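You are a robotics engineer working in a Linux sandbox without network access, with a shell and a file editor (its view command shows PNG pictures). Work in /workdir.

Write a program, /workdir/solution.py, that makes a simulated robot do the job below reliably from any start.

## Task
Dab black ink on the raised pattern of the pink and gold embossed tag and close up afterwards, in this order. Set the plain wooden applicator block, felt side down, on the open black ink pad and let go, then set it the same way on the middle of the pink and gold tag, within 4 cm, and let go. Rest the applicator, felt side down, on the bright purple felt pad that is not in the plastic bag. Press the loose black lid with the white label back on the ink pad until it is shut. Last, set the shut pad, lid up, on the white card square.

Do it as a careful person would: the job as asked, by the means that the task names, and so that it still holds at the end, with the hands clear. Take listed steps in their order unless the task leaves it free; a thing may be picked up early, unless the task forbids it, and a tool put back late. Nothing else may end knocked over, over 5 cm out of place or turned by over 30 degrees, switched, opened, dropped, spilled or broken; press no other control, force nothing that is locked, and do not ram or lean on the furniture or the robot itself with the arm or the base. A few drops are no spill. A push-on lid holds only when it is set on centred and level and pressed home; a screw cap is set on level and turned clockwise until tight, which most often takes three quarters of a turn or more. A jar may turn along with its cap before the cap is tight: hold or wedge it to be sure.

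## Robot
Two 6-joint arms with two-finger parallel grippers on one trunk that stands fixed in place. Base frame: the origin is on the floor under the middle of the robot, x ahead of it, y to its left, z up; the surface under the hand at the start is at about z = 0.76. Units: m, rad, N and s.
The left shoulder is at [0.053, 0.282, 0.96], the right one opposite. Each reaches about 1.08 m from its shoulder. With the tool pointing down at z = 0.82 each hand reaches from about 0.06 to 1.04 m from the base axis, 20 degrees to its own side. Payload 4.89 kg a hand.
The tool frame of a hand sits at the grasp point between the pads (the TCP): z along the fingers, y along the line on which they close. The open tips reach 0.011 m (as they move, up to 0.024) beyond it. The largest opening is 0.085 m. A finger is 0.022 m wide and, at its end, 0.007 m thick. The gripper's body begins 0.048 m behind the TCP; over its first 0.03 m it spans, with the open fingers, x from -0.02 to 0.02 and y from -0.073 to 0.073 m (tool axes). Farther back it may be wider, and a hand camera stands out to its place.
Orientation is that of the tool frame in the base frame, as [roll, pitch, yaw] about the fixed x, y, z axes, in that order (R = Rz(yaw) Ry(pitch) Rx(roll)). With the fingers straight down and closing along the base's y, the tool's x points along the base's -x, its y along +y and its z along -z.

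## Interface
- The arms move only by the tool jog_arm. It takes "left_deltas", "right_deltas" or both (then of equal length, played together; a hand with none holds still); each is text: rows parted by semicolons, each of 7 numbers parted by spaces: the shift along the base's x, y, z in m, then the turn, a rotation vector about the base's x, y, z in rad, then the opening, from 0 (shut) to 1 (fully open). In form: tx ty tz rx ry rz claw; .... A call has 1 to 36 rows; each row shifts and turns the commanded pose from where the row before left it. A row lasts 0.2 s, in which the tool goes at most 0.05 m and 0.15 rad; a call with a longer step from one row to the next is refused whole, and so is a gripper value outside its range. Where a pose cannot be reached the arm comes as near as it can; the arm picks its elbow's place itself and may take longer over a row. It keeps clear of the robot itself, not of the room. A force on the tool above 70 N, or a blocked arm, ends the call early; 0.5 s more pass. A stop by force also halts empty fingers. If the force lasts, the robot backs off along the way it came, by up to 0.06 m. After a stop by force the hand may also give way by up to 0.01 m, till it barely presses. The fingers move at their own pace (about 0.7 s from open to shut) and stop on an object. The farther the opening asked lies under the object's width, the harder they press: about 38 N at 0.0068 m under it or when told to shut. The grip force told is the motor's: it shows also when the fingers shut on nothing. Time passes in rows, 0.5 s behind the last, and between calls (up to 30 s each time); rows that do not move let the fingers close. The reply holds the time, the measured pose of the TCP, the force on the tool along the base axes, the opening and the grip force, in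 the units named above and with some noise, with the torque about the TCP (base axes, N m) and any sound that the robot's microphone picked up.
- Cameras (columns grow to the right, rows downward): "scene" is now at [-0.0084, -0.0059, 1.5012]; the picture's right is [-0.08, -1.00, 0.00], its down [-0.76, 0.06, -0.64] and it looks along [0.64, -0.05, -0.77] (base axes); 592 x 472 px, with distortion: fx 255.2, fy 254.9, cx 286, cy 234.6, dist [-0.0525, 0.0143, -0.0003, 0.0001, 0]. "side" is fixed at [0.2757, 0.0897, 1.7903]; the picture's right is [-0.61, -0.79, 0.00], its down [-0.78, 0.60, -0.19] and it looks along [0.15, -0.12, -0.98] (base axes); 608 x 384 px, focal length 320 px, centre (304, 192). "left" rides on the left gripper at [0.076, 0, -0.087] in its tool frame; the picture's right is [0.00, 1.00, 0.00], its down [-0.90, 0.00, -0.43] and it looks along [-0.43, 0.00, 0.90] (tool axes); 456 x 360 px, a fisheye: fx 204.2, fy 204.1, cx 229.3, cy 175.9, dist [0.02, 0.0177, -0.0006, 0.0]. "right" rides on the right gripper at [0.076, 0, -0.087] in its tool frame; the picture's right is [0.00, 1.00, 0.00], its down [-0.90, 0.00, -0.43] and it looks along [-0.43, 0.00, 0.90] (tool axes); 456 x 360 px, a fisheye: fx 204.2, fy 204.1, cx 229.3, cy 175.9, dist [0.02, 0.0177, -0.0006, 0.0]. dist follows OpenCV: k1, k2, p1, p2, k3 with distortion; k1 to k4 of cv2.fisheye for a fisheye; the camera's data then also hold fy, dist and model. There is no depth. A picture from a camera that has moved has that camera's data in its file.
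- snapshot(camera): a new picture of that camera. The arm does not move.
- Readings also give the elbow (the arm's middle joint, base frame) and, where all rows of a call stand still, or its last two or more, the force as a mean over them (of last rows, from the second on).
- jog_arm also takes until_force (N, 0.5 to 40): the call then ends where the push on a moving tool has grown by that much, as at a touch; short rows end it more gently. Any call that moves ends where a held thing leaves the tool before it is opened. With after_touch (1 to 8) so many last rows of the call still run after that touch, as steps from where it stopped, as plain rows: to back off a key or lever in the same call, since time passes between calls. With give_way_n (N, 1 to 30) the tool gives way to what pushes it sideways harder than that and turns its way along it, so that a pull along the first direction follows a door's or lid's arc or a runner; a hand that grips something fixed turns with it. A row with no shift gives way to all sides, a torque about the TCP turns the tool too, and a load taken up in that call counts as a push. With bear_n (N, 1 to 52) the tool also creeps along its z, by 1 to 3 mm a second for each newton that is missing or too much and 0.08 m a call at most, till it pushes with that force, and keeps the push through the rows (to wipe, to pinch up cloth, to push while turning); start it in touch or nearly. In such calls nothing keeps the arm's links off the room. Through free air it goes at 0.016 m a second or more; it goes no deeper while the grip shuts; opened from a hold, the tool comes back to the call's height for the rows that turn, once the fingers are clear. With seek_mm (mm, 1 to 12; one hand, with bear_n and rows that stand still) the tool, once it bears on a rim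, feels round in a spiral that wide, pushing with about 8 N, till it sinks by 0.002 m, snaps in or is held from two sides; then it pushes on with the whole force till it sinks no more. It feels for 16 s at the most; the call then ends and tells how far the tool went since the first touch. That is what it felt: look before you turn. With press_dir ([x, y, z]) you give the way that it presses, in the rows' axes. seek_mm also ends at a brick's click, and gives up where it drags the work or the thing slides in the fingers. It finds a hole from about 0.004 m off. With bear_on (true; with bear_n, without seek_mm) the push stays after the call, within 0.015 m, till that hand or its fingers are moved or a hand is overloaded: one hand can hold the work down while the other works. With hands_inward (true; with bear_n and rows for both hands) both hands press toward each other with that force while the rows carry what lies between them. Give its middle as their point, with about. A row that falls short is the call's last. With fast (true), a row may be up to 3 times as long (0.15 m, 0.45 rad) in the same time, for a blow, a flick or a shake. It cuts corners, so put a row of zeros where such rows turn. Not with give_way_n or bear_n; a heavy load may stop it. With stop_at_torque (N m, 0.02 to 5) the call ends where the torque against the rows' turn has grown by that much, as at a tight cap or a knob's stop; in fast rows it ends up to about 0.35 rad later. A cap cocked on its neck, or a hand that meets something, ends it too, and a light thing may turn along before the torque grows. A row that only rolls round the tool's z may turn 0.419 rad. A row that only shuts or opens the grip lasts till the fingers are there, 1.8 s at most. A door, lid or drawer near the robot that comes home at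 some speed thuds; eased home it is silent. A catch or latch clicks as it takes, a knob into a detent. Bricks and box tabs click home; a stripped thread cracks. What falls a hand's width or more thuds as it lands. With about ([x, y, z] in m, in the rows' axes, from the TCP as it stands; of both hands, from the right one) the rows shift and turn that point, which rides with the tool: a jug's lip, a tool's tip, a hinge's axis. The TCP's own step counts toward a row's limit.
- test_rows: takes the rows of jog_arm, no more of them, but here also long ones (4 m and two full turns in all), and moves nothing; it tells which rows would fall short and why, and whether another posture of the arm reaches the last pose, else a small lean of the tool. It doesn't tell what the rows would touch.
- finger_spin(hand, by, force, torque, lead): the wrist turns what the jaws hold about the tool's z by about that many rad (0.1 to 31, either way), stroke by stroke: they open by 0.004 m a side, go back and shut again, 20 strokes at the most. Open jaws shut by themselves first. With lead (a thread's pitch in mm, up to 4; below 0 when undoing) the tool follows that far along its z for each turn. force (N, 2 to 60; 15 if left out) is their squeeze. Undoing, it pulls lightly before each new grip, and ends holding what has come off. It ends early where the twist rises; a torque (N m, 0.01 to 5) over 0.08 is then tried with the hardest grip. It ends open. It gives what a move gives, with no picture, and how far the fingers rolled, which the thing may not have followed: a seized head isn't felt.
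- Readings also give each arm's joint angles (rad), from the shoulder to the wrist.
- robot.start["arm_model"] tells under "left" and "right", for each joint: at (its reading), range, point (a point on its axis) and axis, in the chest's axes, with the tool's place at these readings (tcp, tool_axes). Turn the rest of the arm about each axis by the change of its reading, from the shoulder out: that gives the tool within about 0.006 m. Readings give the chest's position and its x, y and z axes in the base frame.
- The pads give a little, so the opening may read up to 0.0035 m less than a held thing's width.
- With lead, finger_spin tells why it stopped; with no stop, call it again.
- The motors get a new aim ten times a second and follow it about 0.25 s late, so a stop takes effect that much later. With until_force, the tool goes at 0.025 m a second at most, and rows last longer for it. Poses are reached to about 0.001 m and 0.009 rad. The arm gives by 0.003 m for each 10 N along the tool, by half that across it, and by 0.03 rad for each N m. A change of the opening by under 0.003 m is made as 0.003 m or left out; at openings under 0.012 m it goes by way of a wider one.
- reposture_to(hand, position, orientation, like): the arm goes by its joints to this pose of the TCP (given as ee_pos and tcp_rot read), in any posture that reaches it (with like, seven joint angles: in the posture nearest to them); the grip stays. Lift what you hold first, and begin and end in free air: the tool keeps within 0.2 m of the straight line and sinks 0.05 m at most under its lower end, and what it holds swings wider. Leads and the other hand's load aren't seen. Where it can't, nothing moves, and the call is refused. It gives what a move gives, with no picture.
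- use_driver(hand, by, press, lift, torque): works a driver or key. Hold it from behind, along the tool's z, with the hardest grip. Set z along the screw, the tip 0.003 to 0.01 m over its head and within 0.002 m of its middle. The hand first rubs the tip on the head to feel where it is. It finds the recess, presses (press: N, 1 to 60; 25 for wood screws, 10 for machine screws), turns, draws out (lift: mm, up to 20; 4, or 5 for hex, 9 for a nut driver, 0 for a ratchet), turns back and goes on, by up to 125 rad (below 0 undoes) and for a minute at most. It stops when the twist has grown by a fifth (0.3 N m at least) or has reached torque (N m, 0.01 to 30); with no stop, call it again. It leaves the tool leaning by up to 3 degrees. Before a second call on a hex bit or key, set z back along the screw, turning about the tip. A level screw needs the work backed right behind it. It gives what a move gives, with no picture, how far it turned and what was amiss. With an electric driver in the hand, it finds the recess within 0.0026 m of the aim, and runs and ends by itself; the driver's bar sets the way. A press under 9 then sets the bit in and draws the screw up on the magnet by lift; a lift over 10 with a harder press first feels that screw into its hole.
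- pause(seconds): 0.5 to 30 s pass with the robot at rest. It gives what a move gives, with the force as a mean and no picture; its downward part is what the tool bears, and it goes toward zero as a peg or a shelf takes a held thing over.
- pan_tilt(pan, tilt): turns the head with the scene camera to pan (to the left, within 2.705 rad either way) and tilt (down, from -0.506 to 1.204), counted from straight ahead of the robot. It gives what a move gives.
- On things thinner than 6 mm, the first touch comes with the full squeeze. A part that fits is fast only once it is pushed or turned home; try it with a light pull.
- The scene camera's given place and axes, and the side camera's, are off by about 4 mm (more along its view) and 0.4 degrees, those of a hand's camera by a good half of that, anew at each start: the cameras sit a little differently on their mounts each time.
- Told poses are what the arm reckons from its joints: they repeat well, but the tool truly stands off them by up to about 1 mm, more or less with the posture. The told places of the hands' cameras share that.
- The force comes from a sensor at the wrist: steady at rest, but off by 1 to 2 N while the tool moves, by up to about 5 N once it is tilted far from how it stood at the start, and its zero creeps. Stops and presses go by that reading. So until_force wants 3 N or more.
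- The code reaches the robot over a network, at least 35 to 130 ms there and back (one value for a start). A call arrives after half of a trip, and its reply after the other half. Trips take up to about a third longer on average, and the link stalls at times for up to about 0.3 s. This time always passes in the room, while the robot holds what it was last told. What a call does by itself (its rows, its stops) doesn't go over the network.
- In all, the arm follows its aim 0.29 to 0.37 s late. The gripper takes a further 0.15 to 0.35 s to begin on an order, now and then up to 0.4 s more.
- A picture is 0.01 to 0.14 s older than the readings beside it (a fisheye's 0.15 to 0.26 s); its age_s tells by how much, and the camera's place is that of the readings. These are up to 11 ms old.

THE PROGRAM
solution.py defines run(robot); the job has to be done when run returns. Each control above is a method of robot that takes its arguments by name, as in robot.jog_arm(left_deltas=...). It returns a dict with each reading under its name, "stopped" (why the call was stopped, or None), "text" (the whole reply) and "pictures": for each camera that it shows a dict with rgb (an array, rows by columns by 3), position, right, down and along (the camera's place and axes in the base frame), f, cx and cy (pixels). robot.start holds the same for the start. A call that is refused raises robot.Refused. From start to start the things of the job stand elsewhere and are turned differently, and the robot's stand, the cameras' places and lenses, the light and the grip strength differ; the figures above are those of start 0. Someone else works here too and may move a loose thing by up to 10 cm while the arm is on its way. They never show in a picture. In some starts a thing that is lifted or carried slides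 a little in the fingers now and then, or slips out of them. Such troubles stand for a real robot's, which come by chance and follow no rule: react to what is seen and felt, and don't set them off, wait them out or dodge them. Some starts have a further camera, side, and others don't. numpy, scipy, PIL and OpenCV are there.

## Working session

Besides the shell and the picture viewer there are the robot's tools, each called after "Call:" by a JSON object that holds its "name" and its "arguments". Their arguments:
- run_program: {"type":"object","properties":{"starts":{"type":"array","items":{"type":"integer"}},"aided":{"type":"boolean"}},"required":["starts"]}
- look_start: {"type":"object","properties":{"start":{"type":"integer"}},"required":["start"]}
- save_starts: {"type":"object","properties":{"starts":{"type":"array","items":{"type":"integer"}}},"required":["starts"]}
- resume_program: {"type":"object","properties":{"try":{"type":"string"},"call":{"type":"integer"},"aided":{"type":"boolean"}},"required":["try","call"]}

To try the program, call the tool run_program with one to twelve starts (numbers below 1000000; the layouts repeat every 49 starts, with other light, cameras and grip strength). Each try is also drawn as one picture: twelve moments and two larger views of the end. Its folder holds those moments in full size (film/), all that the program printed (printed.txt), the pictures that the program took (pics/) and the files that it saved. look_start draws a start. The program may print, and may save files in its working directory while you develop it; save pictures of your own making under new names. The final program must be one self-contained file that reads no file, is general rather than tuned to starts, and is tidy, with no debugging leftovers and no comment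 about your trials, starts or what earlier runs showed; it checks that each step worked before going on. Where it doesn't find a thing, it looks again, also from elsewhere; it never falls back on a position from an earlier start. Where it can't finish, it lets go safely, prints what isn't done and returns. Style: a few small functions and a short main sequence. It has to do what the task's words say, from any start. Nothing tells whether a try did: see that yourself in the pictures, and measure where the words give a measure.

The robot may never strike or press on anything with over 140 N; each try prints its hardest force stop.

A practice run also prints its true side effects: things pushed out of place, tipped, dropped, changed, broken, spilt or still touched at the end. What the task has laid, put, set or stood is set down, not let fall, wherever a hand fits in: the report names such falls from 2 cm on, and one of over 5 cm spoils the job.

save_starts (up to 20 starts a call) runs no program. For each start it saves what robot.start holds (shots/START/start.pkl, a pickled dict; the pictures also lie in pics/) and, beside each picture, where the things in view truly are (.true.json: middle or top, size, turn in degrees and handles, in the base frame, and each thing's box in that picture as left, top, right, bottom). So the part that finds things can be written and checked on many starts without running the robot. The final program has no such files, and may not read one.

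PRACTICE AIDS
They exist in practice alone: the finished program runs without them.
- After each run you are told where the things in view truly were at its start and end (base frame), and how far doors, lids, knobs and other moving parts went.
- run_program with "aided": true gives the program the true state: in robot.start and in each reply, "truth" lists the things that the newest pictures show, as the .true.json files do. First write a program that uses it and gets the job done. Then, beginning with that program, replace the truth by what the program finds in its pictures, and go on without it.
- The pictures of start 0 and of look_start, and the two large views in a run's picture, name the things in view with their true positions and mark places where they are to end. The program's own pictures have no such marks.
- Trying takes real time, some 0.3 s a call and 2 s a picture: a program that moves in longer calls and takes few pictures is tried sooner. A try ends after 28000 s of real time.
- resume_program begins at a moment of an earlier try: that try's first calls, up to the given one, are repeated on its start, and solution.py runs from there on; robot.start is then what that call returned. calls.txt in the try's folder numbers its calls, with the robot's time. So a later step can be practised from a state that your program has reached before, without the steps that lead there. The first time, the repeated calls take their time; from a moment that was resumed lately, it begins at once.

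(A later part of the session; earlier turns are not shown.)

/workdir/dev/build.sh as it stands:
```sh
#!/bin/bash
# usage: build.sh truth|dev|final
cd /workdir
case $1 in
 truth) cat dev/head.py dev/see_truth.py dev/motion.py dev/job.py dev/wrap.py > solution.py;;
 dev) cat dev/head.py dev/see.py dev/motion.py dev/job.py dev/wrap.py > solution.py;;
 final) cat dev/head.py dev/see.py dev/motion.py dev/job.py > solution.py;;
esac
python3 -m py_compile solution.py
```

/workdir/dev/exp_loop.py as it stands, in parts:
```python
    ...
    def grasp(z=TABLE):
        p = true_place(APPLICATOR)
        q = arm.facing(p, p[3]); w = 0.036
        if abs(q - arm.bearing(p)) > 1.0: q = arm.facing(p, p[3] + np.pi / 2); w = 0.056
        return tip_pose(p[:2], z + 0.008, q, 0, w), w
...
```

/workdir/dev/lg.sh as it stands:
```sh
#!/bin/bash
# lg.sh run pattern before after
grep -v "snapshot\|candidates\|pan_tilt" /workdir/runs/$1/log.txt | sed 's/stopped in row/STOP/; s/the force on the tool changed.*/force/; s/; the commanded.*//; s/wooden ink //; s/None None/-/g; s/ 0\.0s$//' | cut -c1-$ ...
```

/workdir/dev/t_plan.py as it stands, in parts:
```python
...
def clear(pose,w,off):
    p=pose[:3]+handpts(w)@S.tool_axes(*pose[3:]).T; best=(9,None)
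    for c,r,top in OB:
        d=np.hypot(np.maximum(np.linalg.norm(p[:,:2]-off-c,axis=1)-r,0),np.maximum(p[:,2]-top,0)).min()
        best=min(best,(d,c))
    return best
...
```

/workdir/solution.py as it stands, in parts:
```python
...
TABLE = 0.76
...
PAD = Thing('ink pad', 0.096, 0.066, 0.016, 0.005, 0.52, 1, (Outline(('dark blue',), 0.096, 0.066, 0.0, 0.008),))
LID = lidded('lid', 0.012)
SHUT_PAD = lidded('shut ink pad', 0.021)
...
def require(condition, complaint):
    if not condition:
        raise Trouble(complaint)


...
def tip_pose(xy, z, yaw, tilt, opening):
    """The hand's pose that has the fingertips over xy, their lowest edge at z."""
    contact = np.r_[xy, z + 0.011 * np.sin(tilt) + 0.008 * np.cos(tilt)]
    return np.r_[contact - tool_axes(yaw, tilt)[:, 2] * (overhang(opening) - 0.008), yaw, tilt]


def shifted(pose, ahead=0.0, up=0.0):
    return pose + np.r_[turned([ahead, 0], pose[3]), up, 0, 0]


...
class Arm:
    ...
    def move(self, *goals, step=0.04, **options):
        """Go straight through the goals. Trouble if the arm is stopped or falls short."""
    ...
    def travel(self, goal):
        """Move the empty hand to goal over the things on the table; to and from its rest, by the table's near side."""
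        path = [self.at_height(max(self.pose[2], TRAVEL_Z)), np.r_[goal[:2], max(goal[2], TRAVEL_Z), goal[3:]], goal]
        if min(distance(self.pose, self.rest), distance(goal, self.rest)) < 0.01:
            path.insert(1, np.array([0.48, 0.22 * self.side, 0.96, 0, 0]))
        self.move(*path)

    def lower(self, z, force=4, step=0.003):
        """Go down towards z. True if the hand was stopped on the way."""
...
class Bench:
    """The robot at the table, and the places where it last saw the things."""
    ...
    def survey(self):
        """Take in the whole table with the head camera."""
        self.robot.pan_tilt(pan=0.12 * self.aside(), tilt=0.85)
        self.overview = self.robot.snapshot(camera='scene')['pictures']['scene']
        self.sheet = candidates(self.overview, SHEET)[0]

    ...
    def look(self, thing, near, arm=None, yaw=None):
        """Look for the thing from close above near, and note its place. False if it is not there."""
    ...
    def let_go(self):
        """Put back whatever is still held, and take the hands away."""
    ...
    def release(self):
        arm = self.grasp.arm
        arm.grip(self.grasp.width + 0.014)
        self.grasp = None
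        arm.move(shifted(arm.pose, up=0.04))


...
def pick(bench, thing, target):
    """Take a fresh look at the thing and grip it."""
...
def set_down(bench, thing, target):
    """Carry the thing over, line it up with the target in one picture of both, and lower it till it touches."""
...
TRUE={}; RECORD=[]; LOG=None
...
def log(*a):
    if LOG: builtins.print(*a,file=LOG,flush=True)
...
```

```bash
cd /workdir; cat dev/see.py; ls runs | tail -12; for s in 150; do W=220 M=3 dev/lg.sh 055_start$s "lid_in_fingers" 6 14; done
```

```text
# ---------------------------------------------------------------- seeing

def tints(rgb):
    """Colour measures, each scaled so that a clear edge of its things is a step of 1 or more."""
    rgb = rgb.astype(np.float32)
    red, green, blue = np.moveaxis(np.log(rgb + 10), -1, 0)
    reddish, yellowish = np.moveaxis(-np.diff(np.log(rgb + 25)), -1, 0).copy()
    grey = rgb.mean(axis=2)
    bright = np.log(grey + 10)
    white = grey / np.percentile(grey, 99) / 0.3
    bluish = (blue - (red + green) / 2) / 0.1
    speckled = cv2.medianBlur(cv2.blur(np.abs(reddish - cv2.medianBlur(reddish, 5)), (3, 3)), 5) / 0.025
    return {'bright': bright / 0.5,
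            'white': white,
            'dark': -white,
            'blue': bluish,
            'dark blue': bluish - 8 * np.maximum(bright - np.median(bright[grey > 8]) - 0.7, 0),
            'teal': (np.median(reddish) - reddish) / 0.2,
            'yellow': yellowish / 0.12,
            'orange': np.maximum(reddish + yellowish - np.median(reddish + yellowish) - 0.25, 0) / 0.25,
            'purple': (np.minimum(red, blue) - green) / 0.4,
            'speckled': speckled,
            'smooth': -speckled}


class View:
    """A picture with its camera, less the parts that are to be left out."""

    def __init__(self, picture):
        self.picture = picture
        self.position = np.array(picture['position'])
        self.axes = np.array([picture['right'], picture['down'], picture['along']])
        self.tints = tints(picture['rgb'])
        self.hidden = np.zeros(picture['rgb'].shape[:2], np.uint8)
        self.blurred = {}

    def project(self, points):
        x, y, z = np.moveaxis((points - self.position) @ self.axes.T, -1, 0)
        camera, k = self.picture, self.picture['dist']
        if camera['model'] == 'fisheye':
            radius = np.hypot(x, y) + 1e-9
            angle = np.arctan2(radius, z)
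            scale = angle * np.polyval([k[3], k[2], k[1], k[0], 1], angle ** 2) / radius
        else:
            z = np.maximum(z, 0.01)
            scale = np.polyval([k[4], k[1], k[0], 1], (x * x + y * y) / z ** 2) / z
        return np.stack([camera['f'] * scale * x + camera['cx'], camera['fy'] * scale * y + camera['cy']], -1)

    def pixel(self, place):
        """The size of a pixel at this place."""
        return np.linalg.norm(place[:3] - self.position) / self.picture['f']

    def without_hand(self):
        """Leave out the fingers, and the black around a hand camera's circle."""
        down, right = (np.indices(self.hidden.shape).T - [self.picture['cy'], self.picture['cx']]).T / self.picture['f']
        self.hidden[(down > 0.08) | (np.hypot(down, right) > 1.06)] = 1
        return self

    def without_press(self):
        """Leave out the teal embossing press: it is too tall for a hand to look at anything on it."""
        teal = (cv2.GaussianBlur(self.tints['teal'], (0, 0), 1) > 1).astype(np.float32)
        self.hidden[cv2.GaussianBlur(teal, (0, 0), 8) > 0.25] = 1
        return self

    def without(self, thing, place):
        """Leave out what lies behind the thing."""
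        points = np.vstack([at_level(footprint(thing, place, 0.004), place[2] + up) for up in (0, thing.height)])
        cv2.fillConvexPoly(self.hidden, cv2.convexHull(self.project(points).astype(np.int32)), 1)
        return self

    def sample(self, tint, blur, points):
        """The tint at these points, blurred by so many pixels; NaN where they can't be seen."""
        if (tint, blur) not in self.blurred:
            self.blurred[tint, blur] = np.where(self.hidden, np.nan, cv2.GaussianBlur(self.tints[tint], (0, 0), blur))
        pixels = np.moveaxis(self.project(points), -1, 0)[::-1]
        return map_coordinates(self.blurred[tint, blur], pixels, order=1, cval=np.nan)

    def steps(self, thing, places, gap, count):
        """How much more tint there is at gap inside the thing's outlines than outside: by place, side and point."""
        blur = round(max(0.7, 0.4 * gap / self.pixel(places.mean(axis=0))), 1)
        x, y, z, yaw = places.T[:, :, None, None]
        outward = np.exp(1j * yaw) * 1j ** np.arange(4)[:, None]
        found = []
        for outline in thing.outlines:
            half = np.array([outline.length, outline.width] * 2)[:, None] / 2
            along = (np.roll(half, 1) - gap) * np.linspace(-0.9, 0.9, count)
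            edge = x + 1j * y + outline.offset * np.exp(1j * yaw) + outward * (half + 1j * along)
            faces_camera = ((complex(*self.position[:2]) - edge) / outward).real > 0
            height = z + np.where(faces_camera, outline.bottom, outline.top)
            outside, inside = (np.stack([xy.real, xy.imag, height], -1)
                               for xy in (edge + gap * outward, edge - gap * outward))
            found.append(np.max([self.sample(tint, blur, inside) - self.sample(tint, blur, outside)
                                 for tint in outline.tints], axis=0))
        return np.concatenate(found, axis=1)

    def likeness(self, thing, places, gap, count=5):
        """Up to 1: how well the thing's sides in view show at these places. Also the share of them that is in view."""
        steps = np.tanh(self.steps(thing, places, gap, count))
        seen = np.isfinite(steps).sum(axis=2)
        mean = np.nansum(steps, axis=(1, 2)) / np.maximum(seen.sum(axis=1), 1)
        sides = np.sort(np.where(seen > count / 4, np.nansum(steps, axis=2) / np.maximum(seen, 1), 1))
        weakest = sides[:, :2 * len(thing.outlines) - 1].mean(axis=1)
        return (mean + weakest) / 2, seen.mean(axis=1) / count

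    def mottling(self, thing, place):
        """How much lettering or pattern the thing's top shows. Grain along its length doesn't count."""
        grid = np.meshgrid(np.linspace(-0.37, 0.37, 29) * thing.length, np.linspace(-0.3, 0.3, 12) * thing.width)
        top = self.sample('bright', 0.7, place[:3] + at_level(turned(np.dstack(grid), place[3]), thing.height))
        ripple = top[:, 3:-3] - (top[:, :-6] + top[:, 6:]) / 2
        return np.sqrt(np.nansum(ripple ** 2) / max(np.isfinite(ripple).sum(), 1))

    def fit(self, thing, place, gap, free=(0, 1, 3)):
        """The place near this one at which the thing's outlines are sharpest. Only its free coordinates change."""
        units = np.diag([gap, gap, 2 * gap, 2 * gap / thing.length])[list(free)]
        seen = np.isfinite(self.steps(thing, place[None], 1.5 * gap, 24))

        def dullness(change):
            return -np.nansum(np.tanh(self.steps(thing, (place + change @ units)[None], gap, 24)[seen] / 4))

        simplex = np.vstack([np.zeros(len(units)), 0.7 * np.eye(len(units))])
        options = dict(initial_simplex=simplex, xatol=0.02, fatol=1)
        return place + minimize(dullness, simplex[0], method='Nelder-Mead', options=options).x @ units

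    def refine(self, thing, place, free=(0, 1, 3)):
        for gap in np.geomspace(thing.gap, max(thing.gap / 5, 1.5 * self.pixel(place)), 3):
            place = self.fit(thing, place, gap, free)
        return place

    def search(self, thing, low, high, z, gap):
        """The three likeliest places of the thing between the corners low and high, best first, with their likeness."""
        xy = np.array(list(product(*(np.arange(a, b, gap) for a, b in zip(low, high)))))
        tint = np.nan_to_num(self.sample(thing.outlines[0].tints[0], 2.0, at_level(xy, z + thing.height)), nan=-99)
        xy = xy[np.argsort(-tint)[:int(0.4 * len(xy))]]
        yaws = np.arange(0, np.pi * (2 if thing.outlines[0].offset else 1), 2 * gap / thing.length)
        places = np.c_[np.repeat(xy, len(yaws), axis=0), np.full(len(xy) * len(yaws), z), np.tile(yaws, len(xy))]
        scores = np.hstack([np.prod(self.likeness(thing, part, gap), axis=0) for part in np.array_split(places, 8)])
        found = []
        for _ in range(3):
            best = places[np.argmax(scores)]
            scores[distance(places.T, best) < thing.width] = -1
            place = self.fit(thing, best, gap)
            found.append((np.prod(self.likeness(thing, place[None], gap, 12)), place))
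        return sorted(found, key=lambda entry: -entry[0])


def by_tint(thing, tint):
    return thing._replace(outlines=[outline._replace(tints=[tint]) for outline in thing.outlines])


def candidates(picture, thing):
    """Where the head camera's picture suggests that the thing is, the likeliest place first."""
    view = View(picture).without_press()
    if thing is not APPLICATOR:
        return [place for _, place in view.search(thing, *WORK_AREA, TABLE, thing.width / 7)]
    # From afar the applicator is told from the other wooden things by its depth of colour.
    return sorted((place for _, place in view.search(by_tint(thing, 'orange'), *WORK_AREA, TABLE, thing.gap)),
                  key=lambda place: -view.sample('orange', 1.0, place[:3] + [[0, 0, 0.02]])[0])


def recognise(picture, thing, near, z):
    """The thing's place in a hand camera's picture, if it is within 0.12 m of near."""
    view = View(picture).without_hand()
    for likeness, place in view.search(thing, near - 0.12, near + 0.12, z, thing.gap):
        if likeness - thing.plainness * view.mottling(thing, place) > thing.least_likeness:
            return view.refine(thing, place)
    return None


def confirm(picture, thing, place, behind, least_share=0.15):
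    """The thing's exact place, if what shows of it behind another thing has stayed where it was."""
    view = View(picture).without_hand().without(*behind)
    found = view.refine(thing, place, free=(0, 1))
    shape = by_tint(thing, 'blue') if thing is PAD else thing   # from so close, its rim may glare
    likeness, share_seen = view.likeness(shape, found[None], thing.gap, 12)
    stayed = likeness > 0.2 and share_seen >= least_share and distance(found, place) < 0.005 + 2 * thing.gap
    return found if stayed else None


def lid_in_fingers(picture, expected):
    """The exact place of the carried lid, which may have slid a little."""
    return View(picture).refine(LID, expected, free=(0, 1, 2, 3))


054_start255
054_start259
054_start260
054_start262
055_start150
055_start210
055_start219
055_start232
055_start235
055_start248
055_start249
055_start263
18 r 4  t 43.9 [0.4736, -0.0002, 0.8105] [89.9 -0.1] [0.5, 0.1, 1.1] 0.0799
19 r 7 5 t 46.0 [0.4736, -0.0003, 0.7805] [89.9 -0. ] [-0.6, 0.6, 0.4] 0.0799
20 r 1  t 48.1 [0.4736, -0.0003, 0.7806] [89.9 -0. ] [-0.8, 0.8, 0.5] 0.066
   MOVED ink pad lid [0.47, 0.0, 0.766] -90.0 -> [0.474, 0.0, 0.766] -90.0 0 None
21 r 6  t 50.0 [0.5642, -0.0423, 0.8153] [86.7  0.1] [-0.4, 0.9, -0.1] 0.066
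   MOVED ink pad lid [0.474, 0.0, 0.766] -90.0 -> [0.564, -0.042, 0.801] -93.0 0 None
   lid_in_fingers lid [0.5674, -0.0405, 0.7916, 4.6549] true [0.564, -0.042, 0.794, -1.623] err 3.7 mm -0.3 deg 0.2s
   confirm ink pad [0.5666, -0.0636, 0.76, 1.5097] true [0.562, -0.065, 0.76, -1.641] err 4.8 mm 0.5 deg
23 r 2  t 51.6 [0.5622, -0.0654, 0.8156] [86.7  0.1] [0.2, 0.6, 0.1] 0.066
   MOVED ink pad lid [0.564, -0.042, 0.801] -93.0 -> [0.562, -0.065, 0.801] -93.0 0 None
24 r 10 3.5 t 54.3 [0.5627, -0.0654, 0.7974] [86.7 -0. ] [-0.4, 1.0, 0.3] 0.066
   MOVED ink pad lid [0.562, -0.065, 0.801] -93.0 -> [0.563, -0.065, 0.783] -93.0 0 None
25 r 16 3.5 t 57.2 [0.5628, -0.0653, 0.7901] [86.7 -0. ] [0.2, 0.3, 1.0] 0.066 STOP 11 (right hand): force
   MOVED ink pad lid [0.563, -0.065, 0.783] -93.0 -> [0.563, -0.065, 0.776] -93.0 0 None
26 r 36 25 t 62.6 [0.5635, -0.0649, 0.7835] [86.7  0.2] [0.9, -0.1, 2.7] 0.066 STOP 23 (right hand): force
PRINT TROUBLE the lid did not snap in
27 r 7  t 64.7 [0.4732, -0.0, 0.8154] [90.2 -0. ] [0.2, 0.5, 0.1] 0.066
   MOVED ink pad lid [0.563, -0.065, 0.775] -93.0 -> [0.473, 0.0, 0.806] -90.0 0 None
28 r 16 4 t 68.5 [0.4732, 0.0002, 0.7778] [90.2 -0.1] [0.1, 0.4, 1.7] 0.066 STOP 15 (right hand): force
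   MOVED ink pad lid [0.473, 0.0, 0.806] -90.0 -> [0.473, 0.0, 0.769] -90.0 0 None
29 r 1  t 69.8 [0.4732, 0.0003, 0.7778] [90.2 -0.1] [-0.1, 0.7, 1.3] 0.0805
```

```bash
cd /workdir; for s in 150 210 219 232 235 248 249 263; do echo == $s; W=200 M=1 dev/lg.sh 055_start$s "36 25" 3 2 | grep -v MOVED; grep -o "right_gripper_force[^,]*\|left_gripper_force[^,]*" runs/055_start$s/calls.txt | head -0; done; ls runs/055_start150; head -c 1500 runs/055_start150/calls.txt; grep "true\|truly" runs/055_start150/*.txt | head
```

```text
== 150
25 r 16 3.5 t 57.2 [0.5628, -0.0653, 0.7901] [86.7 -0. ] [0.2, 0.3, 1.0] 0.066 STOP 11 (right hand): force
26 r 36 25 t 62.6 [0.5635, -0.0649, 0.7835] [86.7  0.2] [0.9, -0.1, 2.7] 0.066 STOP 23 (right hand): force
PRINT TROUBLE the lid did not snap in
27 r 7  t 64.7 [0.4732, -0.0, 0.8154] [90.2 -0. ] [0.2, 0.5, 0.1] 0.066
== 210
26 l 16 3.5 t 62.7 [0.6191, -0.1803, 0.7895] [-64.5  -0. ] [0.4, -0.1, 1.1] 0.0659 STOP 12 (left hand): force
27 l 36 25 t 70.1 [0.6201, -0.1806, 0.777] [-64.6   0.4] [-0.5, 0.3, 1.2] 0.0659 heard: snap STOP 34 (left hand): force
28 l 1  t 71.4 [0.6189, -0.1795, 0.7767] [-64.6   0.4] [0.3, 0.1, -0.1] 0.0803
29 l 2  t 72.5 [0.6192, -0.18, 0.8164] [-64.6  -0.1] [0.0, -0.2, -0.2] 0.0803
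== 219
24 r 16 3.5 t 52.2 [0.6608, -0.1454, 0.7903] [78. -0.] [0.2, -0.1, 1.0] 0.0661 STOP 11 (right hand): force
25 r 36 25 t 57.6 [0.6621, -0.1448, 0.7834] [78.   0.1] [-0.2, -0.2, 1.8] 0.0661 heard: snap STOP 24 (right hand): force
26 r 1  t 59.1 [0.6608, -0.1459, 0.7822] [78.   0.1] [0.1, 0.2, 0.1] 0.0805
27 r 2  t 60.2 [0.6602, -0.1457, 0.823] [78.   0.1] [1.3, 0.9, -0.5] 0.0805
== 232
25 r 16 3.5 t 57.8 [0.5719, -0.2232, 0.7896] [ 8.7 -0.1] [0.1, 0.4, 0.5] 0.066 STOP 12 (right hand): force
26 r 36 25 t 62.9 [0.5725, -0.2229, 0.7833] [8.8 0.2] [0.6, -0.3, 1.1] 0.066 heard: snap STOP 22 (right hand): force
27 r 1  t 64.2 [0.5721, -0.2241, 0.7826] [8.3 0.2] [0.3, 0.3, -0.1] 0.0803
28 r 2  t 65.3 [0.5719, -0.2237, 0.823] [8.3 0.2] [-0.1, -0.1, -0.4] 0.0803
== 235
24 r 16 3.5 t 55.8 [0.5553, -0.3063, 0.7898] [-19.8  -0.1] [0.0, -0.1, 1.1] 0.0659 STOP 12 (right hand): force
25 r 36 25 t 60.9 [0.5563, -0.3063, 0.7832] [-19.7   0.2] [0.4, 0.5, 2.1] 0.0659 heard: snap STOP 22 (right hand): force
26 r 1  t 62.5 [0.5552, -0.3063, 0.7821] [-19.7   0.2] [0.0, -0.1, 0.7] 0.0803
27 r 2  t 63.7 [0.5547, -0.3064, 0.8232] [-19.7   0.3] [0.3, 0.2, -0.3] 0.0803
== 248
25 r 16 3.5 t 53.9 [0.561, -0.0642, 0.7904] [86.8 -0.2] [-0.4, -0.4, 1.0] 0.0659 STOP 10 (right hand): force
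26 r 36 25 t 59.3 [0.5616, -0.0635, 0.7835] [86.9  0.1] [-0.2, 0.6, 1.1] 0.0659 heard: snap STOP 24 (right hand): force
27 r 1  t 60.5 [0.5606, -0.0645, 0.7836] [86.9  0.1] [-0.3, 0.1, 0.1] 0.0803
28 r 2  t 61.6 [0.5604, -0.0648, 0.8228] [86.9  0.1] [-0.1, 0.0, 0.3] 0.0803
== 249
25 r 16 3.5 t 58.4 [0.6164, -0.1652, 0.7902] [65.9 -0.3] [0.2, 0.2, 0.7] 0.066 STOP 11 (right hand): force
26 r 36 25 t 63.6 [0.6176, -0.1647, 0.7841] [65.9 -0. ] [0.7, 0.0, 1.2] 0.066 heard: snap STOP 23 (right hand): force
27 r 1  t 64.9 [0.6164, -0.1648, 0.783] [65.9 -0. ] [0.9, -0.1, 0.6] 0.0804
28 r 2  t 66.1 [0.6165, -0.1652, 0.8234] [65.9  0. ] [0.6, -0.6, 0.1] 0.0804
== 263
26 l 16 3.5 t 63.8 [0.5293, -0.1099, 0.7899] [-32.4   0.1] [0.0, 0.5, 1.5] 0.066 STOP 13 (left hand): force
27 l 36 25 t 68.0 [0.5298, -0.1103, 0.7887] [-32.4   0.1] [-0.2, -0.3, 2.1] 0.066 heard: snap STOP 18 (left hand): force
28 l 1  t 69.3 [0.5289, -0.1093, 0.7883] [-31.9   0.1] [-0.2, -0.7, 0.5] 0.0799
29 l 2  t 70.4 [0.5289, -0.1093, 0.8284] [-31.9   0.2] [0.3, 0.0, 0.1] 0.0799
calls.txt
film
film.png
log.txt
pics
printed.txt
record.pkl
solution.py
1 4.1 s jog_arm
2 7.7 s jog_arm
3 8.9 s pan_tilt
4 9.0 s snapshot
5 15.3 s jog_arm
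6 15.4 s snapshot
7 21.9 s jog_arm
8 26.1 s jog_arm
9 26.3 s snapshot
10 29.1 s jog_arm
11 29.3 s snapshot
12 31.3 s jog_arm
13 33.5 s jog_arm
14 35.6 s jog_arm
15 37.2 s jog_arm
16 39.5 s jog_arm
17 39.7 s snapshot
18 43.9 s jog_arm
19 46.0 s jog_arm
20 48.1 s jog_arm
21 50.0 s jog_arm
22 50.2 s snapshot
23 51.6 s jog_arm
24 54.3 s jog_arm
25 57.2 s jog_arm
26 62.6 s jog_arm
27 64.7 s jog_arm
28 68.5 s jog_arm
29 69.8 s jog_arm
30 71.0 s jog_arm
31 76.5 s jog_arm
32 78.5 s pan_tilt
runs/055_start150/log.txt:   candidates craft sheet [[0.7597, 0.1239, 0.76, 0.1006], [0.8495, 0.4613, 0.76, 1.6648], [0.8329, -0.1875, 0.76, 1.6724]] true [0.748, 0.125, 0.76, 0.064] err 11.7 mm 2.1 deg 0.2s
runs/055_start150/log.txt:   candidates lid [[0.4765, 0.0007, 0.76, 4.7109], [1.0817, -0.1578, 0.76, 2.231], [0.9199, 0.5185, 0.76, 2.7677]] true [0.47, 0.0, 0.76, -1.571] err 6.6 mm -0.1 deg 1.7s
runs/055_start150/log.txt:   recognise lid [0.4721, -0.0015, 0.76, 4.7144] true [0.47, 0.0, 0.76, -1.571] err 2.6 mm 0.1 deg 1.8s
runs/055_start150/log.txt:   candidates ink pad [[0.5671, -0.0637, 0.76, 1.486], [1.0121, 0.2437, 0.76, 0.2663], [1.0856, -0.1623, 0.76, 2.1627]] true [0.559, -0.065, 0.76, -1.641] err 8.2 mm -0.9 deg 0.4s
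runs/055_start150/log.txt:   recognise ink pad [0.5607, -0.0685, 0.76, 1.524] true [0.559, -0.065, 0.76, -1.641] err 3.9 mm 1.3 deg 0.3s
runs/055_start150/log.txt:   recognise ink pad [0.5624, -0.0674, 0.76, 1.5097] true [0.559, -0.065, 0.76, -1.641] err 4.2 mm 0.5 deg 0.3s
runs/055_start150/log.txt:   recognise lid [0.4735, -0.0002, 0.76, 4.7146] true [0.47, 0.0, 0.76, -1.571] err 3.5 mm 0.1 deg 2.2s
runs/055_start150/log.txt:   lid_in_fingers lid [0.5674, -0.0405, 0.7916, 4.6549] true [0.564, -0.042, 0.794, -1.623] err 3.7 mm -0.3 deg 0.2s
runs/055_start150/log.txt:   confirm ink pad [0.5666, -0.0636, 0.76, 1.5097] true [0.562, -0.065, 0.76, -1.641] err 4.8 mm 0.5 deg 0.0s
```

```bash
cd /workdir; cat dev/exp_press.py; echo ------; cat dev/exp_tips.py; echo -----; cat dev/exp_seek.py; grep -l "exp_press\|def job" runs/*/solution.py | sed 's/_start.*//' | sort -u | tr '\n' ' '
```

```text
def run(robot):
    log=open('log.txt','w'); say=print
    globals()['print']=lambda *a,**k: say(*a,file=log,flush=True)
    w=World(robot)
    for a in w.arms: a.park()
    w.note(robot.pan_tilt(pan=0.0,tilt=0.85)); w.snap('scene','s')
    def sh(tag):
        w.snap('scene',tag)
        t=w.T.get('stained craft sheet'); a=w.T[APP]; say(tag,t['top_z'],'app',a['foot_top_z'][0],a['tilt'],w.last[arm.name+'_wrist_force'][2],round(arm.measured()[2],4)); return t['top_z']
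    L,R=w.arms; p=w.pose(APP); arm=L if p[1]>0 else R
    wd=0.036
    for F in (12,40):
        p=w.pose(APP)
        yaw=wrap(p[2]+0.5*arm.side,np.pi)-0.5*arm.side
        a=grasp_pose(p[:2],yaw,0,wd,0.76,0.008)
        arm.move(np.r_[a[:2],0.84,a[3:]]); arm.grip(0); arm.move(arm.at(0.815))
        arm.move(arm.at(0.79),step=0.001,until_force=3); sh('touch')
        arm.move(arm.at(arm.cmd[2]-F*0.0003),step=0.001); sh('pressed %d'%F)
        arm.move(arm.at(0.83),step=0.004); sh('off'); arm.grip(wd+0.012)
        arm.move(a,step=0.01); arm.grip(0)
        z=arm.cmd[2]
        arm.move(arm.at(z+0.010),step=0.002); top=sh('LIFTED')
        arm.move(arm.at(z-0.003),step=0.002,until_force=3.5); arm.grip(wd+0.012); arm.move(arm.at(0.84))
        if top<0.769: break
    arm.park(); robot.pan_tilt(pan=0.0,tilt=-0.4)
------

def run(robot):
    w=World(robot)
    for a in w.arms: a.park()
    w.note(robot.pan_tilt(pan=0.0,tilt=0.85)); w.snap('scene','s')
    def sh(tag):
        w.snap('scene',tag)
        t=w.T.get('stained craft sheet'); a=w.T[APP]; print('SHEET',tag,t['centre'],t['top_z'],'app',a['centre'],a['foot_top_z'],a['tilt'], w.T.get('used brown applicator felt',{}).get('centre'),w.last[arm.name+'_wrist_force'],arm.measured()[2]); return t['top_z']
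    L,R=w.arms; p=w.pose(APP); arm=L if p[1]>0 else R
    sh('begin')
    for k,wd in ((0,0.036),(1,0.056),(0,0.036)):
        p=w.pose(APP)
        yaw=wrap(p[2]+k*np.pi/2+0.5*arm.side,np.pi)-0.5*arm.side
        a=grasp_pose(p[:2],yaw,0,wd,0.76,0.006)
        arm.claw=(wd+0.012)/0.085; arm.move(np.r_[a[:2],0.84,a[3:]],a+[0,0,.02,0,0]); arm.move(a,step=0.01); arm.grip(wd+0.004)
        arm.move(a-[0,0,.012,0,0],step=0.002,until_force=10); arm.move(arm.at(arm.cmd[2]-0.003),step=0.002); sh('pressed %d'%k)
        arm.grip(0); sh('shut')
        z=arm.cmd[2]
        arm.move(arm.at(z+0.012),step=0.002); top=sh('lifted')
        arm.move(arm.at(z-0.003),step=0.002,until_force=3.5); arm.grip(wd+0.012); arm.move(arm.at(0.84)); sh('released')
        if top<0.7615: break
    arm.park(); robot.pan_tilt(pan=0.0,tilt=-0.4)
    pickle.dump(w.pics,open('pics.pkl','wb')); print('.\n'*900)
-----

def run(robot):
    arm=Arm(robot,'right') if 'arm_model' in robot.start else None
    R=lambda o:(o['left_ee_pos'],o['left_wrist_force'],[l[:200] for l in o['text'].split('\n') if not l.startswith(('left_','right_','t:','chest','head'))],o.get('heard'))
    def jog(rows,**k):
        o=robot.jog_arm(left_deltas=';'.join(' '.join('%.4f'%v for v in r)+' 0' for r in rows),**k); print(R(o)); return o
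    DX,DY,DA=OFFS
    jog([[DX,DY,0,0,0,DA]])
    jog([[0,0,-0.002,0,0,0]]*25,until_force=3.5)
    o=jog([[0,0,-0.0007,0,0,0]]*28,until_force=25)
    if 'snap' not in o['text']:
        jog([[0,0,0.0065,0,0,0]])
        o=jog([[0,0,0,0,0,0]]*3,bear_n=25,seek_mm=4)
    print(list(o))
runs/026 runs/027 runs/029 runs/030 runs/031 runs/032 runs/033 runs/034 runs/035 runs/036 runs/037 runs/039 runs/040 runs/041 runs/044 runs/046 runs/047 runs/048 runs/049 runs/050 runs/051 runs/052 runs/055 
```

```bash
cd /workdir; cat > dev/exp_tip.py <<'EOF'

def job(robot):
    bench = Bench(robot); bench.let_go(); bench.survey()
    try:
        pick(bench, LID, PAD)
        arm = bench.grasp.arm
        set_down(bench, LID, PAD)
        log('GRIP', arm.reply[arm.name + '_gripper_force'])
        pose = arm.pose
        bench.release()
        require(bench.look(SHUT_PAD, bench.places.pop(PAD), arm, arm.pose[3]), 'the ink pad is gone')
        place = bench.places[SHUT_PAD]
        top = tip_pose(place[:2], TABLE + SHUT_PAD.height, pose[3], pose[4], 0)
        arm.opening = 0
        arm.travel(shifted(top, up=0.012))
        arm.lower(top[2] - 0.015, force=4, step=0.002)
        for force in (8, 8, 8, 8):
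            arm.lower(arm.pose[2] - 0.02, force=force, step=0.0006)
        arm.move(shifted(arm.pose, up=0.03))
        arm.lower(top[2] - 0.02, force=30, step=0.001)
        arm.move(shifted(arm.pose, up=0.03))
    except Trouble as t: print('TROUBLE %s' % t)
    bench.let_go()
    robot.pan_tilt(pan=0.0, tilt=-0.4); TRUE.clear()
EOF
dev/build.sh dev; cat dev/exp_tip.py >> solution.py; python3 -m py_compile solution.py
```

```text
(no output)
```

Call:
{"name": "run_program", "arguments": {"starts": [150,235,232,249,210,263], "aided": true}}

```text
start 150: the program ran to its end; ended at 98 s after 41 calls; force stops 0; side effects: none; picture: runs/056_start150/film.png
truly, at the start (base frame, m): wooden ink applicator middle [0.722, 0.247, 0.773], turned -29.0 degrees; black ink pad middle [0.559, -0.065, 0.768], turned -94.0 degrees; inked embossed tag middle [0.411, 0.383, 0.761], turned -142.0 degrees; purple felt pad middle [0.916, 0.124, 0.761], its own corners [[0.891, 0.131, 0.761], [0.916, 0.103, 0.761], [0.936, 0.113, 0.761], [0.918, 0.147, 0.761]], 100% lying open; white mount board square middle [0.469, -0.35, 0.761], turned -52.0 degrees; fluted lid middle [0.671, 0.339, 0.78], turned -120.0 degrees; embossing powder jar middle [0.671, 0.339, 0.771], turned -120.0 degrees; foil tape roll middle [0.756, 0.397, 0.768], turned -90.0 degrees; green felt pad middle [0.794, 0.335, 0.77], its own corners [[0.772, 0.346, 0.766], [0.789, 0.313, 0.771], [0.813, 0.323, 0.774], [0.8, 0.357, 0.77]], 100% lying open; tan felt pad middle [0.79, 0.337, 0.767], its own corners [[0.772, 0.353, 0.763], [0.784, 0.316, 0.768], [0.807, 0.323, 0.771], [0.799, 0.359, 0.766]], 100% lying open; clean felt pad middle [0.795, 0.327, 0.763], its own corners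 [[0.785, 0.348, 0.762], [0.771, 0.326, 0.764], [0.805, 0.307, 0.765], [0.82, 0.328, 0.762]], 100% lying open; magenta felt pad middle [0.807, 0.359, 0.765], its own corners [[0.798, 0.373, 0.762], [0.785, 0.352, 0.762], [0.817, 0.344, 0.767], [0.829, 0.367, 0.768]], 100% lying open; clear plastic bag middle [0.843, 0.361, 0.766]; pink felt pad middle [0.836, 0.359, 0.762], its own corners [[0.814, 0.368, 0.762], [0.819, 0.343, 0.762], [0.857, 0.35, 0.762], [0.854, 0.376, 0.763]], 100% lying open; violet felt pad middle [0.844, 0.341, 0.767], its own corners [[0.823, 0.356, 0.77], [0.82, 0.326, 0.767], [0.865, 0.325, 0.765], [0.868, 0.357, 0.768]], 100% lying open; speckled grey felt pad middle [0.826, 0.245, 0.762], its own corners [[0.803, 0.261, 0.761], [0.804, 0.232, 0.762], [0.848, 0.23, 0.762], [0.848, 0.258, 0.761]], 100% lying open
truly, at the end (base frame, m): wooden ink applicator middle [0.722, 0.247, 0.773], turned -29.0 degrees; black ink pad middle [0.564, -0.064, 0.768], turned -93.0 degrees; inked embossed tag middle [0.411, 0.383, 0.761], turned -142.0 degrees; purple felt pad middle [0.916, 0.124, 0.761], its own corners [[0.891, 0.131, 0.761], [0.916, 0.103, 0.761], [0.936, 0.113, 0.761], [0.918, 0.147, 0.761]], 100% lying open; white mount board square middle [0.469, -0.35, 0.761], turned -52.0 degrees; fluted lid middle [0.671, 0.339, 0.78], turned -120.0 degrees; embossing powder jar middle [0.671, 0.339, 0.771], turned -120.0 degrees
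truly, parts that move: press lever turns from 0 (shut) to 80 (open) degrees: -0 at the start, -0 to -0 on the way, -0 at the end; upper die slides from 0 (shut) to 38 (open) mm: -0 at the start, -0 to -0 on the way, -0 at the end

start 235: the program ran to its end; ended at 96 s after 40 calls; force stops 0; side effects: none; picture: runs/056_start235/film.png
truly, at the start (base frame, m): wooden ink applicator middle [1.028, 0.043, 0.773], turned 165.0 degrees; black ink pad middle [0.557, -0.308, 0.768], turned -20.0 degrees; inked embossed tag middle [0.531, 0.356, 0.761], turned 50.0 degrees; purple felt pad middle [0.916, 0.074, 0.761], its own corners [[0.891, 0.081, 0.761], [0.916, 0.053, 0.761], [0.936, 0.063, 0.761], [0.918, 0.097, 0.761]], 100% lying open; white mount board square middle [0.359, -0.258, 0.761], turned 156.0 degrees; upper die middle [0.812, -0.435, 0.848], slid to -0.0 (shut 0.0, open 0.038); fluted lid middle [0.671, 0.289, 0.78], turned -120.0 degrees; press lever middle [0.868, -0.435, 0.997], turned to -0.0 degrees (shut 0.0, open 80.0); embossing powder jar middle [0.671, 0.289, 0.771], turned -120.0 degrees; embossing press middle [0.82, -0.435, 0.837], turned -90.0 degrees; ink pad lid middle [0.47, -0.05, 0.766], turned -90.0 degrees; smooth foil tag middle [0.83, -0.261, 0.761], turned -94.0 degrees; stained craft sheet middle [0.748, 0.075, 0.76], its own corners [[0.602, 0.176, 0.76], [0.616, -0.044, 0.76], [0.894, -0.026, 0.76], [0.88, 0.194, 0.76]], 100% lying open; embossed silver tag middle [0.805, -0.149, 0.761], turned -82.0 degrees; green felt pad middle [0.794, 0.285, 0.77], its own corners [[0.773, 0.295, 0.766], [0.789, 0.263, 0.771], [0.813, 0.273, 0.774], [0.801, 0.307, 0.77]], 100% lying open; foil tape roll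 middle [0.756, 0.347, 0.768], turned -90.0 degrees
truly, at the end (base frame, m): wooden ink applicator middle [1.028, 0.043, 0.773], turned 165.0 degrees; black ink pad middle [0.558, -0.307, 0.768], turned -20.0 degrees; inked embossed tag middle [0.531, 0.356, 0.761], turned 50.0 degrees; purple felt pad middle [0.916, 0.074, 0.761], its own corners [[0.891, 0.081, 0.761], [0.916, 0.053, 0.761], [0.936, 0.063, 0.761], [0.918, 0.097, 0.761]], 100% lying open; white mount board square middle [0.359, -0.258, 0.761], turned 156.0 degrees; ink pad lid middle [0.558, -0.307, 0.776], turned 161.0 degrees; fluted lid middle [0.671, 0.289, 0.78], turned -120.0 degrees
truly, parts that move: upper die slides from 0 (shut) to 38 (open) mm: -0 at the start, -0 to -0 on the way, -0 at the end; press lever turns from 0 (shut) to 80 (open) degrees: -0 at the start, -0 to -0 on the way, -0 at the end

start 232: the program ran to its end; ended at 96 s after 41 calls; force stops 0; side effects: none; picture: runs/056_start232/film.png
truly, at the start (base frame, m): wooden ink applicator middle [0.789, 0.101, 0.773], turned 157.0 degrees; black ink pad middle [0.575, -0.221, 0.768], turned -172.0 degrees; inked embossed tag middle [0.338, 0.143, 0.761], turned -3.0 degrees; purple felt pad middle [0.916, 0.124, 0.761], its own corners [[0.891, 0.131, 0.761], [0.916, 0.103, 0.761], [0.936, 0.113, 0.761], [0.918, 0.147, 0.761]], 100% lying open; white mount board square middle [0.472, -0.358, 0.761], turned -67.0 degrees; fluted lid middle [0.671, 0.339, 0.78], turned -120.0 degrees; embossing powder jar middle [0.671, 0.339, 0.771], turned -120.0 degrees; stained craft sheet middle [0.748, 0.125, 0.761], its own corners [[0.602, 0.226, 0.76], [0.616, 0.006, 0.76], [0.894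, 0.024, 0.76], [0.88, 0.244, 0.76]], 100% lying open; green felt pad middle [0.794, 0.335, 0.77], its own corners [[0.772, 0.346, 0.766], [0.789, 0.313, 0.771], [0.813, 0.323, 0.774], [0.8, 0.357, 0.77]], 100% lying open; tan felt pad middle [0.79, 0.337, 0.767], its own corners [[0.772, 0.353, 0.763], [0.784, 0.316, 0.768], [0.807, 0.323, 0.771], [0.799, 0.359, 0.766]], 100% lying open; clean felt pad middle [0.795, 0.327, 0.763], its own corners [[0.785, 0.348, 0.762], [0.771, 0.326, 0.764], [0.805, 0.307, 0.765], [0.82, 0.328, 0.762]], 100% lying open; foil tape roll middle [0.756, 0.397, 0.768], turned -90.0 degrees; clean felt pad middle [0.802, 0.329, 0.767], its own corners [[0.792, 0.343, 0.764], [0.789, 0.314, 0.766], [0.812, 0.315, 0.769], [0.817, 0.344, 0.769]], 100% lying open; speckled grey felt pad middle [0.826, 0.245, 0.762], its own corners [[0.803, 0.261, 0.761], [0.804, 0.232, 0.762], [0.848, 0.23, 0.762], [0.848, 0.258, 0.761]], 100% lying open; magenta felt pad middle [0.807, 0.359, 0.765], its own corners [[0.798, 0.373, 0.762], [0.785, 0.352, 0.762], [0.817, 0.344, 0.767], [0.829, 0.367, 0.768]], 100% lying open; upper die middle [0.812, -0.385, 0.848], slid to -0.0 (shut 0.0, open 0.038)
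truly, at the end (base frame, m): wooden ink applicator middle [0.789, 0.101, 0.773], turned 157.0 degrees; black ink pad middle [0.577, -0.223, 0.768], turned -171.0 degrees; inked embossed tag middle [0.338, 0.143, 0.761], turned -3.0 degrees; purple felt pad middle [0.916, 0.124, 0.761], its own corners [[0.891, 0.131, 0.761], [0.916, 0.103, 0.761], [0.936, 0.113, 0.761], [0.918, 0.147, 0.761]], 100% lying open; white mount board square middle [0.472, -0.358, 0.761], turned -67.0 degrees; fluted lid middle [0.671, 0.339, 0.78], turned -120.0 degrees; embossing powder jar middle [0.671, 0.339, 0.771], turned -120.0 degrees; ink pad lid middle [0.577, -0.222, 0.776], turned -171.0 degrees
truly, parts that move: upper die slides from 0 (shut) to 38 (open) mm: -0 at the start, -0 to -0 on the way, -0 at the end; press lever turns from 0 (shut) to 80 (open) degrees: -0 at the start, -0 to -0 on the way, -0 at the end; heat tool switch slides from 0 (shut) to 10 (open) mm: 0 at the start, 0 to 0 on the way, 0 at the end

start 249: the program ran to its end; ended at 100 s after 41 calls; force stops 0; side effects: none; picture: runs/056_start249/film.png
truly, at the start (base frame, m): wooden ink applicator middle [0.912, 0.069, 0.773], turned 148.0 degrees; black ink pad middle [0.616, -0.168, 0.768], turned -113.0 degrees; inked embossed tag middle [0.475, 0.4, 0.761], turned 76.0 degrees; purple felt pad middle [0.866, 0.124, 0.761], its own corners [[0.841, 0.131, 0.761], [0.866, 0.103, 0.761], [0.886, 0.113, 0.761], [0.868, 0.147, 0.761]], 100% lying open; white mount board square middle [0.441, -0.333, 0.761], turned -9.0 degrees; upper die middle [0.762, -0.385, 0.848], slid to -0.0 (shut 0.0, open 0.038); press lever middle [0.818, -0.385, 0.997], turned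 to -0.0 degrees (shut 0.0, open 80.0); fluted lid middle [0.621, 0.339, 0.78], turned -120.0 degrees; stained craft sheet middle [0.698, 0.125, 0.76], its own corners [[0.552, 0.226, 0.76], [0.566, 0.006, 0.76], [0.844, 0.024, 0.76], [0.83, 0.244, 0.76]], 100% lying open; embossing powder jar middle [0.621, 0.339, 0.771], turned -120.0 degrees; speckled grey felt pad middle [0.776, 0.245, 0.762], its own corners [[0.753, 0.261, 0.761], [0.754, 0.232, 0.762], [0.798, 0.23, 0.762], [0.798, 0.258, 0.761]], 100% lying open; green felt pad middle [0.744, 0.335, 0.77], its own corners [[0.723, 0.345, 0.766], [0.739, 0.313, 0.771], [0.764, 0.323, 0.774], [0.751, 0.357, 0.77]], 100% lying open; tan felt pad middle [0.74, 0.337, 0.767], its own corners [[0.722, 0.353, 0.763], [0.734, 0.316, 0.768], [0.757, 0.323, 0.771], [0.749, 0.359, 0.766]], 100% lying open; clean felt pad middle [0.752, 0.329, 0.767], its own corners [[0.742, 0.343, 0.764], [0.739, 0.314, 0.766], [0.762, 0.314, 0.769], [0.767, 0.344, 0.769]], 100% lying open; clean felt pad middle [0.745, 0.327, 0.763], its own corners [[0.735, 0.348, 0.762], [0.721, 0.326, 0.764], [0.755, 0.307, 0.765], [0.77, 0.328, 0.762]], 100% lying open; black felt pad middle [0.794, 0.208, 0.762], its own corners [[0.775, 0.223, 0.762], [0.775, 0.195, 0.762], [0.811, 0.192, 0.762], [0.817, 0.222, 0.762]], 100% lying open
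truly, at the end (base frame, m): wooden ink applicator middle [0.912, 0.069, 0.773], turned 148.0 degrees; black ink pad middle [0.617, -0.166, 0.768], turned -113.0 degrees; inked embossed tag middle [0.475, 0.4, 0.761], turned 76.0 degrees; purple felt pad middle [0.866, 0.124, 0.761], its own corners [[0.841, 0.131, 0.761], [0.866, 0.103, 0.761], [0.886, 0.113, 0.761], [0.868, 0.147, 0.761]], 100% lying open; white mount board square middle [0.441, -0.333, 0.761], turned -9.0 degrees; fluted lid middle [0.621, 0.339, 0.78], turned -120.0 degrees; embossing powder jar middle [0.621, 0.339, 0.771], turned -120.0 degrees; foil tape roll middle [0.706, 0.397, 0.768], turned -90.0 degrees; upper die middle [0.762, -0.385, 0.848], slid to -0.0 (shut 0.0, open 0.038)
truly, parts that move: upper die slides from 0 (shut) to 38 (open) mm: -0 at the start, -0 to -0 on the way, -0 at the end; press lever turns from 0 (shut) to 80 (open) degrees: -0 at the start, -0 to -0 on the way, -0 at the end; heat tool switch slides from 0 (shut) to 10 (open) mm: 0 at the start, 0 to 0 on the way, 0 at the end

start 210: the program ran to its end; ended at 104 s after 42 calls; force stops 0; side effects: none; picture: runs/056_start210/film.png
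truly, at the start (base frame, m): wooden ink applicator middle [0.93, 0.041, 0.773], turned -142.0 degrees; black ink pad middle [0.619, -0.178, 0.768], turned -65.0 degrees; inked embossed tag middle [0.317, 0.164, 0.761], turned 120.0 degrees; purple felt pad middle [0.866, 0.124, 0.761], its own corners [[0.841, 0.131, 0.761], [0.866, 0.103, 0.761], [0.886, 0.113, 0.761], [0.868, 0.147, 0.761]], 100% lying open; white mount board square middle [0.336, -0.192, 0.761], turned -3.0 degrees; fluted lid middle [0.621, 0.339, 0.78], turned -120.0 degrees; embossing powder jar middle [0.621, 0.339, 0.771], turned -120.0 degrees; green felt pad middle [0.744, 0.335, 0.77], its own corners [[0.723, 0.345, 0.766], [0.739, 0.313, 0.771], [0.764, 0.323, 0.774], [0.751, 0.357, 0.77]], 100% lying open; tan felt pad middle [0.74, 0.337, 0.767], its own corners [[0.722, 0.353, 0.763], [0.734, 0.316, 0.768], [0.757, 0.323, 0.771], [0.749, 0.359, 0.766]], 100% lying open; clean felt pad middle [0.752, 0.329, 0.767], its own corners [[0.742, 0.343, 0.764], [0.739, 0.314, 0.766], [0.762, 0.314, 0.769], [0.767, 0.344, 0.769]], 100% lying open; clean felt pad middle [0.745, 0.327, 0.763], its own corners [[0.735, 0.348, 0.762], [0.721, 0.326, 0.764], [0.755, 0.307, 0.765], [0.77, 0.328, 0.762]], 100% lying open; foil tape roll middle [0.706, 0.397, 0.768], turned -90.0 degrees; magenta felt pad middle [0.757, 0.359, 0.765], its own corners [[0.748, 0.372, 0.762], [0.735, 0.352, 0.762], [0.767, 0.344, 0.767], [0.779, 0.367, 0.768]], 100% lying open; upper die middle [0.762, -0.385, 0.848], slid to -0.0 (shut 0.0, open 0.038); speckled grey felt pad middle [0.776, 0.245, 0.762], its own corners [[0.753, 0.261, 0.761], [0.754, 0.232, 0.762], [0.798, 0.23, 0.762], [0.798, 0.258, 0.761]], 100%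 lying open; violet felt pad middle [0.794, 0.341, 0.767], its own corners [[0.773, 0.356, 0.77], [0.77, 0.326, 0.767], [0.815, 0.325, 0.765], [0.818, 0.357, 0.768]], 100% lying open
truly, at the end (base frame, m): wooden ink applicator middle [0.93, 0.041, 0.773], turned -142.0 degrees; black ink pad middle [0.619, -0.179, 0.768], turned -65.0 degrees; inked embossed tag middle [0.317, 0.164, 0.761], turned 120.0 degrees; purple felt pad middle [0.866, 0.124, 0.761], its own corners [[0.841, 0.131, 0.761], [0.866, 0.103, 0.761], [0.886, 0.113, 0.761], [0.868, 0.147, 0.761]], 100% lying open; white mount board square middle [0.336, -0.192, 0.761], turned -3.0 degrees; fluted lid middle [0.621, 0.339, 0.78], turned -120.0 degrees; embossing powder jar middle [0.621, 0.339, 0.771], turned -120.0 degrees; foil tape roll middle [0.706, 0.397, 0.768], turned -90.0 degrees
truly, parts that move: upper die slides from 0 (shut) to 38 (open) mm: -0 at the start, -0 to -0 on the way, -0 at the end; press lever turns from 0 (shut) to 80 (open) degrees: -0 at the start, -0 to -0 on the way, -0 at the end; heat tool switch slides from 0 (shut) to 10 (open) mm: 0 at the start, 0 to 0 on the way, 0 at the end
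TROUBLE the left hand fell short

start 263: the program ran to its end; ended at 105 s after 42 calls; force stops 0; side effects: none; picture: runs/056_start263/film.png
truly, at the start (base frame, m): wooden ink applicator middle [0.641, -0.096, 0.773], turned -173.0 degrees; black ink pad middle [0.528, -0.112, 0.768], turned -32.0 degrees; inked embossed tag middle [0.419, 0.369, 0.761], turned 5.0 degrees; purple felt pad middle [0.866, 0.174, 0.761], its own corners [[0.841, 0.181, 0.761], [0.866, 0.153, 0.761], [0.886, 0.163, 0.761], [0.868, 0.197, 0.761]], 100% lying open; white mount board square middle [0.322, -0.096, 0.761], turned -71.0 degrees; fluted lid middle [0.621, 0.389, 0.78], turned -120.0 degrees; press lever middle [0.818, -0.335, 0.997], turned to -0.0 degrees (shut 0.0, open 80.0); embossing powder jar middle [0.621, 0.389, 0.771], turned -120.0 degrees; upper die middle [0.762, -0.335, 0.848], slid to -0.0 (shut 0.0, open 0.038); green felt pad middle [0.744, 0.385, 0.77], its own corners [[0.723, 0.395, 0.766], [0.739, 0.363, 0.771], [0.764, 0.373, 0.774], [0.751, 0.407, 0.77]], 100% lying open; tan felt pad middle [0.74, 0.387, 0.767], its own corners [[0.722, 0.403, 0.763], [0.734, 0.366, 0.768], [0.757, 0.373, 0.771], [0.749, 0.409, 0.766]], 100% lying open; used brown applicator felt middle [0.641, -0.096, 0.761], turned -173.0 degrees; foil tape roll middle [0.706, 0.447, 0.768], turned -90.0 degrees; clean felt pad middle [0.745, 0.377, 0.763], its own corners [[0.735, 0.398, 0.762], [0.721, 0.376, 0.764], [0.755, 0.357, 0.765], [0.77, 0.378, 0.762]], 100% lying open; clean felt pad middle [0.752, 0.379, 0.767], its own corners [[0.742, 0.393, 0.764], [0.739, 0.364, 0.766], [0.762, 0.364, 0.769], [0.767, 0.394, 0.769]], 100% lying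 open; smooth foil tag middle [0.78, -0.161, 0.761], turned -94.0 degrees
truly, at the end (base frame, m): wooden ink applicator middle [0.641, -0.096, 0.773], turned -173.0 degrees; black ink pad middle [0.53, -0.11, 0.768], turned -32.0 degrees; inked embossed tag middle [0.419, 0.369, 0.761], turned 5.0 degrees; purple felt pad middle [0.866, 0.174, 0.761], its own corners [[0.841, 0.181, 0.761], [0.866, 0.153, 0.761], [0.886, 0.163, 0.761], [0.868, 0.197, 0.761]], 100% lying open; white mount board square middle [0.322, -0.096, 0.761], turned -71.0 degrees; fluted lid middle [0.621, 0.389, 0.78], turned -120.0 degrees; embossing powder jar middle [0.621, 0.389, 0.771], turned -120.0 degrees; foil tape roll middle [0.706, 0.447, 0.768], turned -90.0 degrees
truly, parts that move: press lever turns from 0 (shut) to 80 (open) degrees: -0 at the start, -0 to -0 on the way, -0 at the end; upper die slides from 0 (shut) to 38 (open) mm: -0 at the start, -0 to -0 on the way, -0 at the end; heat tool switch slides from 0 (shut) to 10 (open) mm: 0 at the start, 0 to 0 on the way, 0 at the end
TROUBLE the left hand fell short
```

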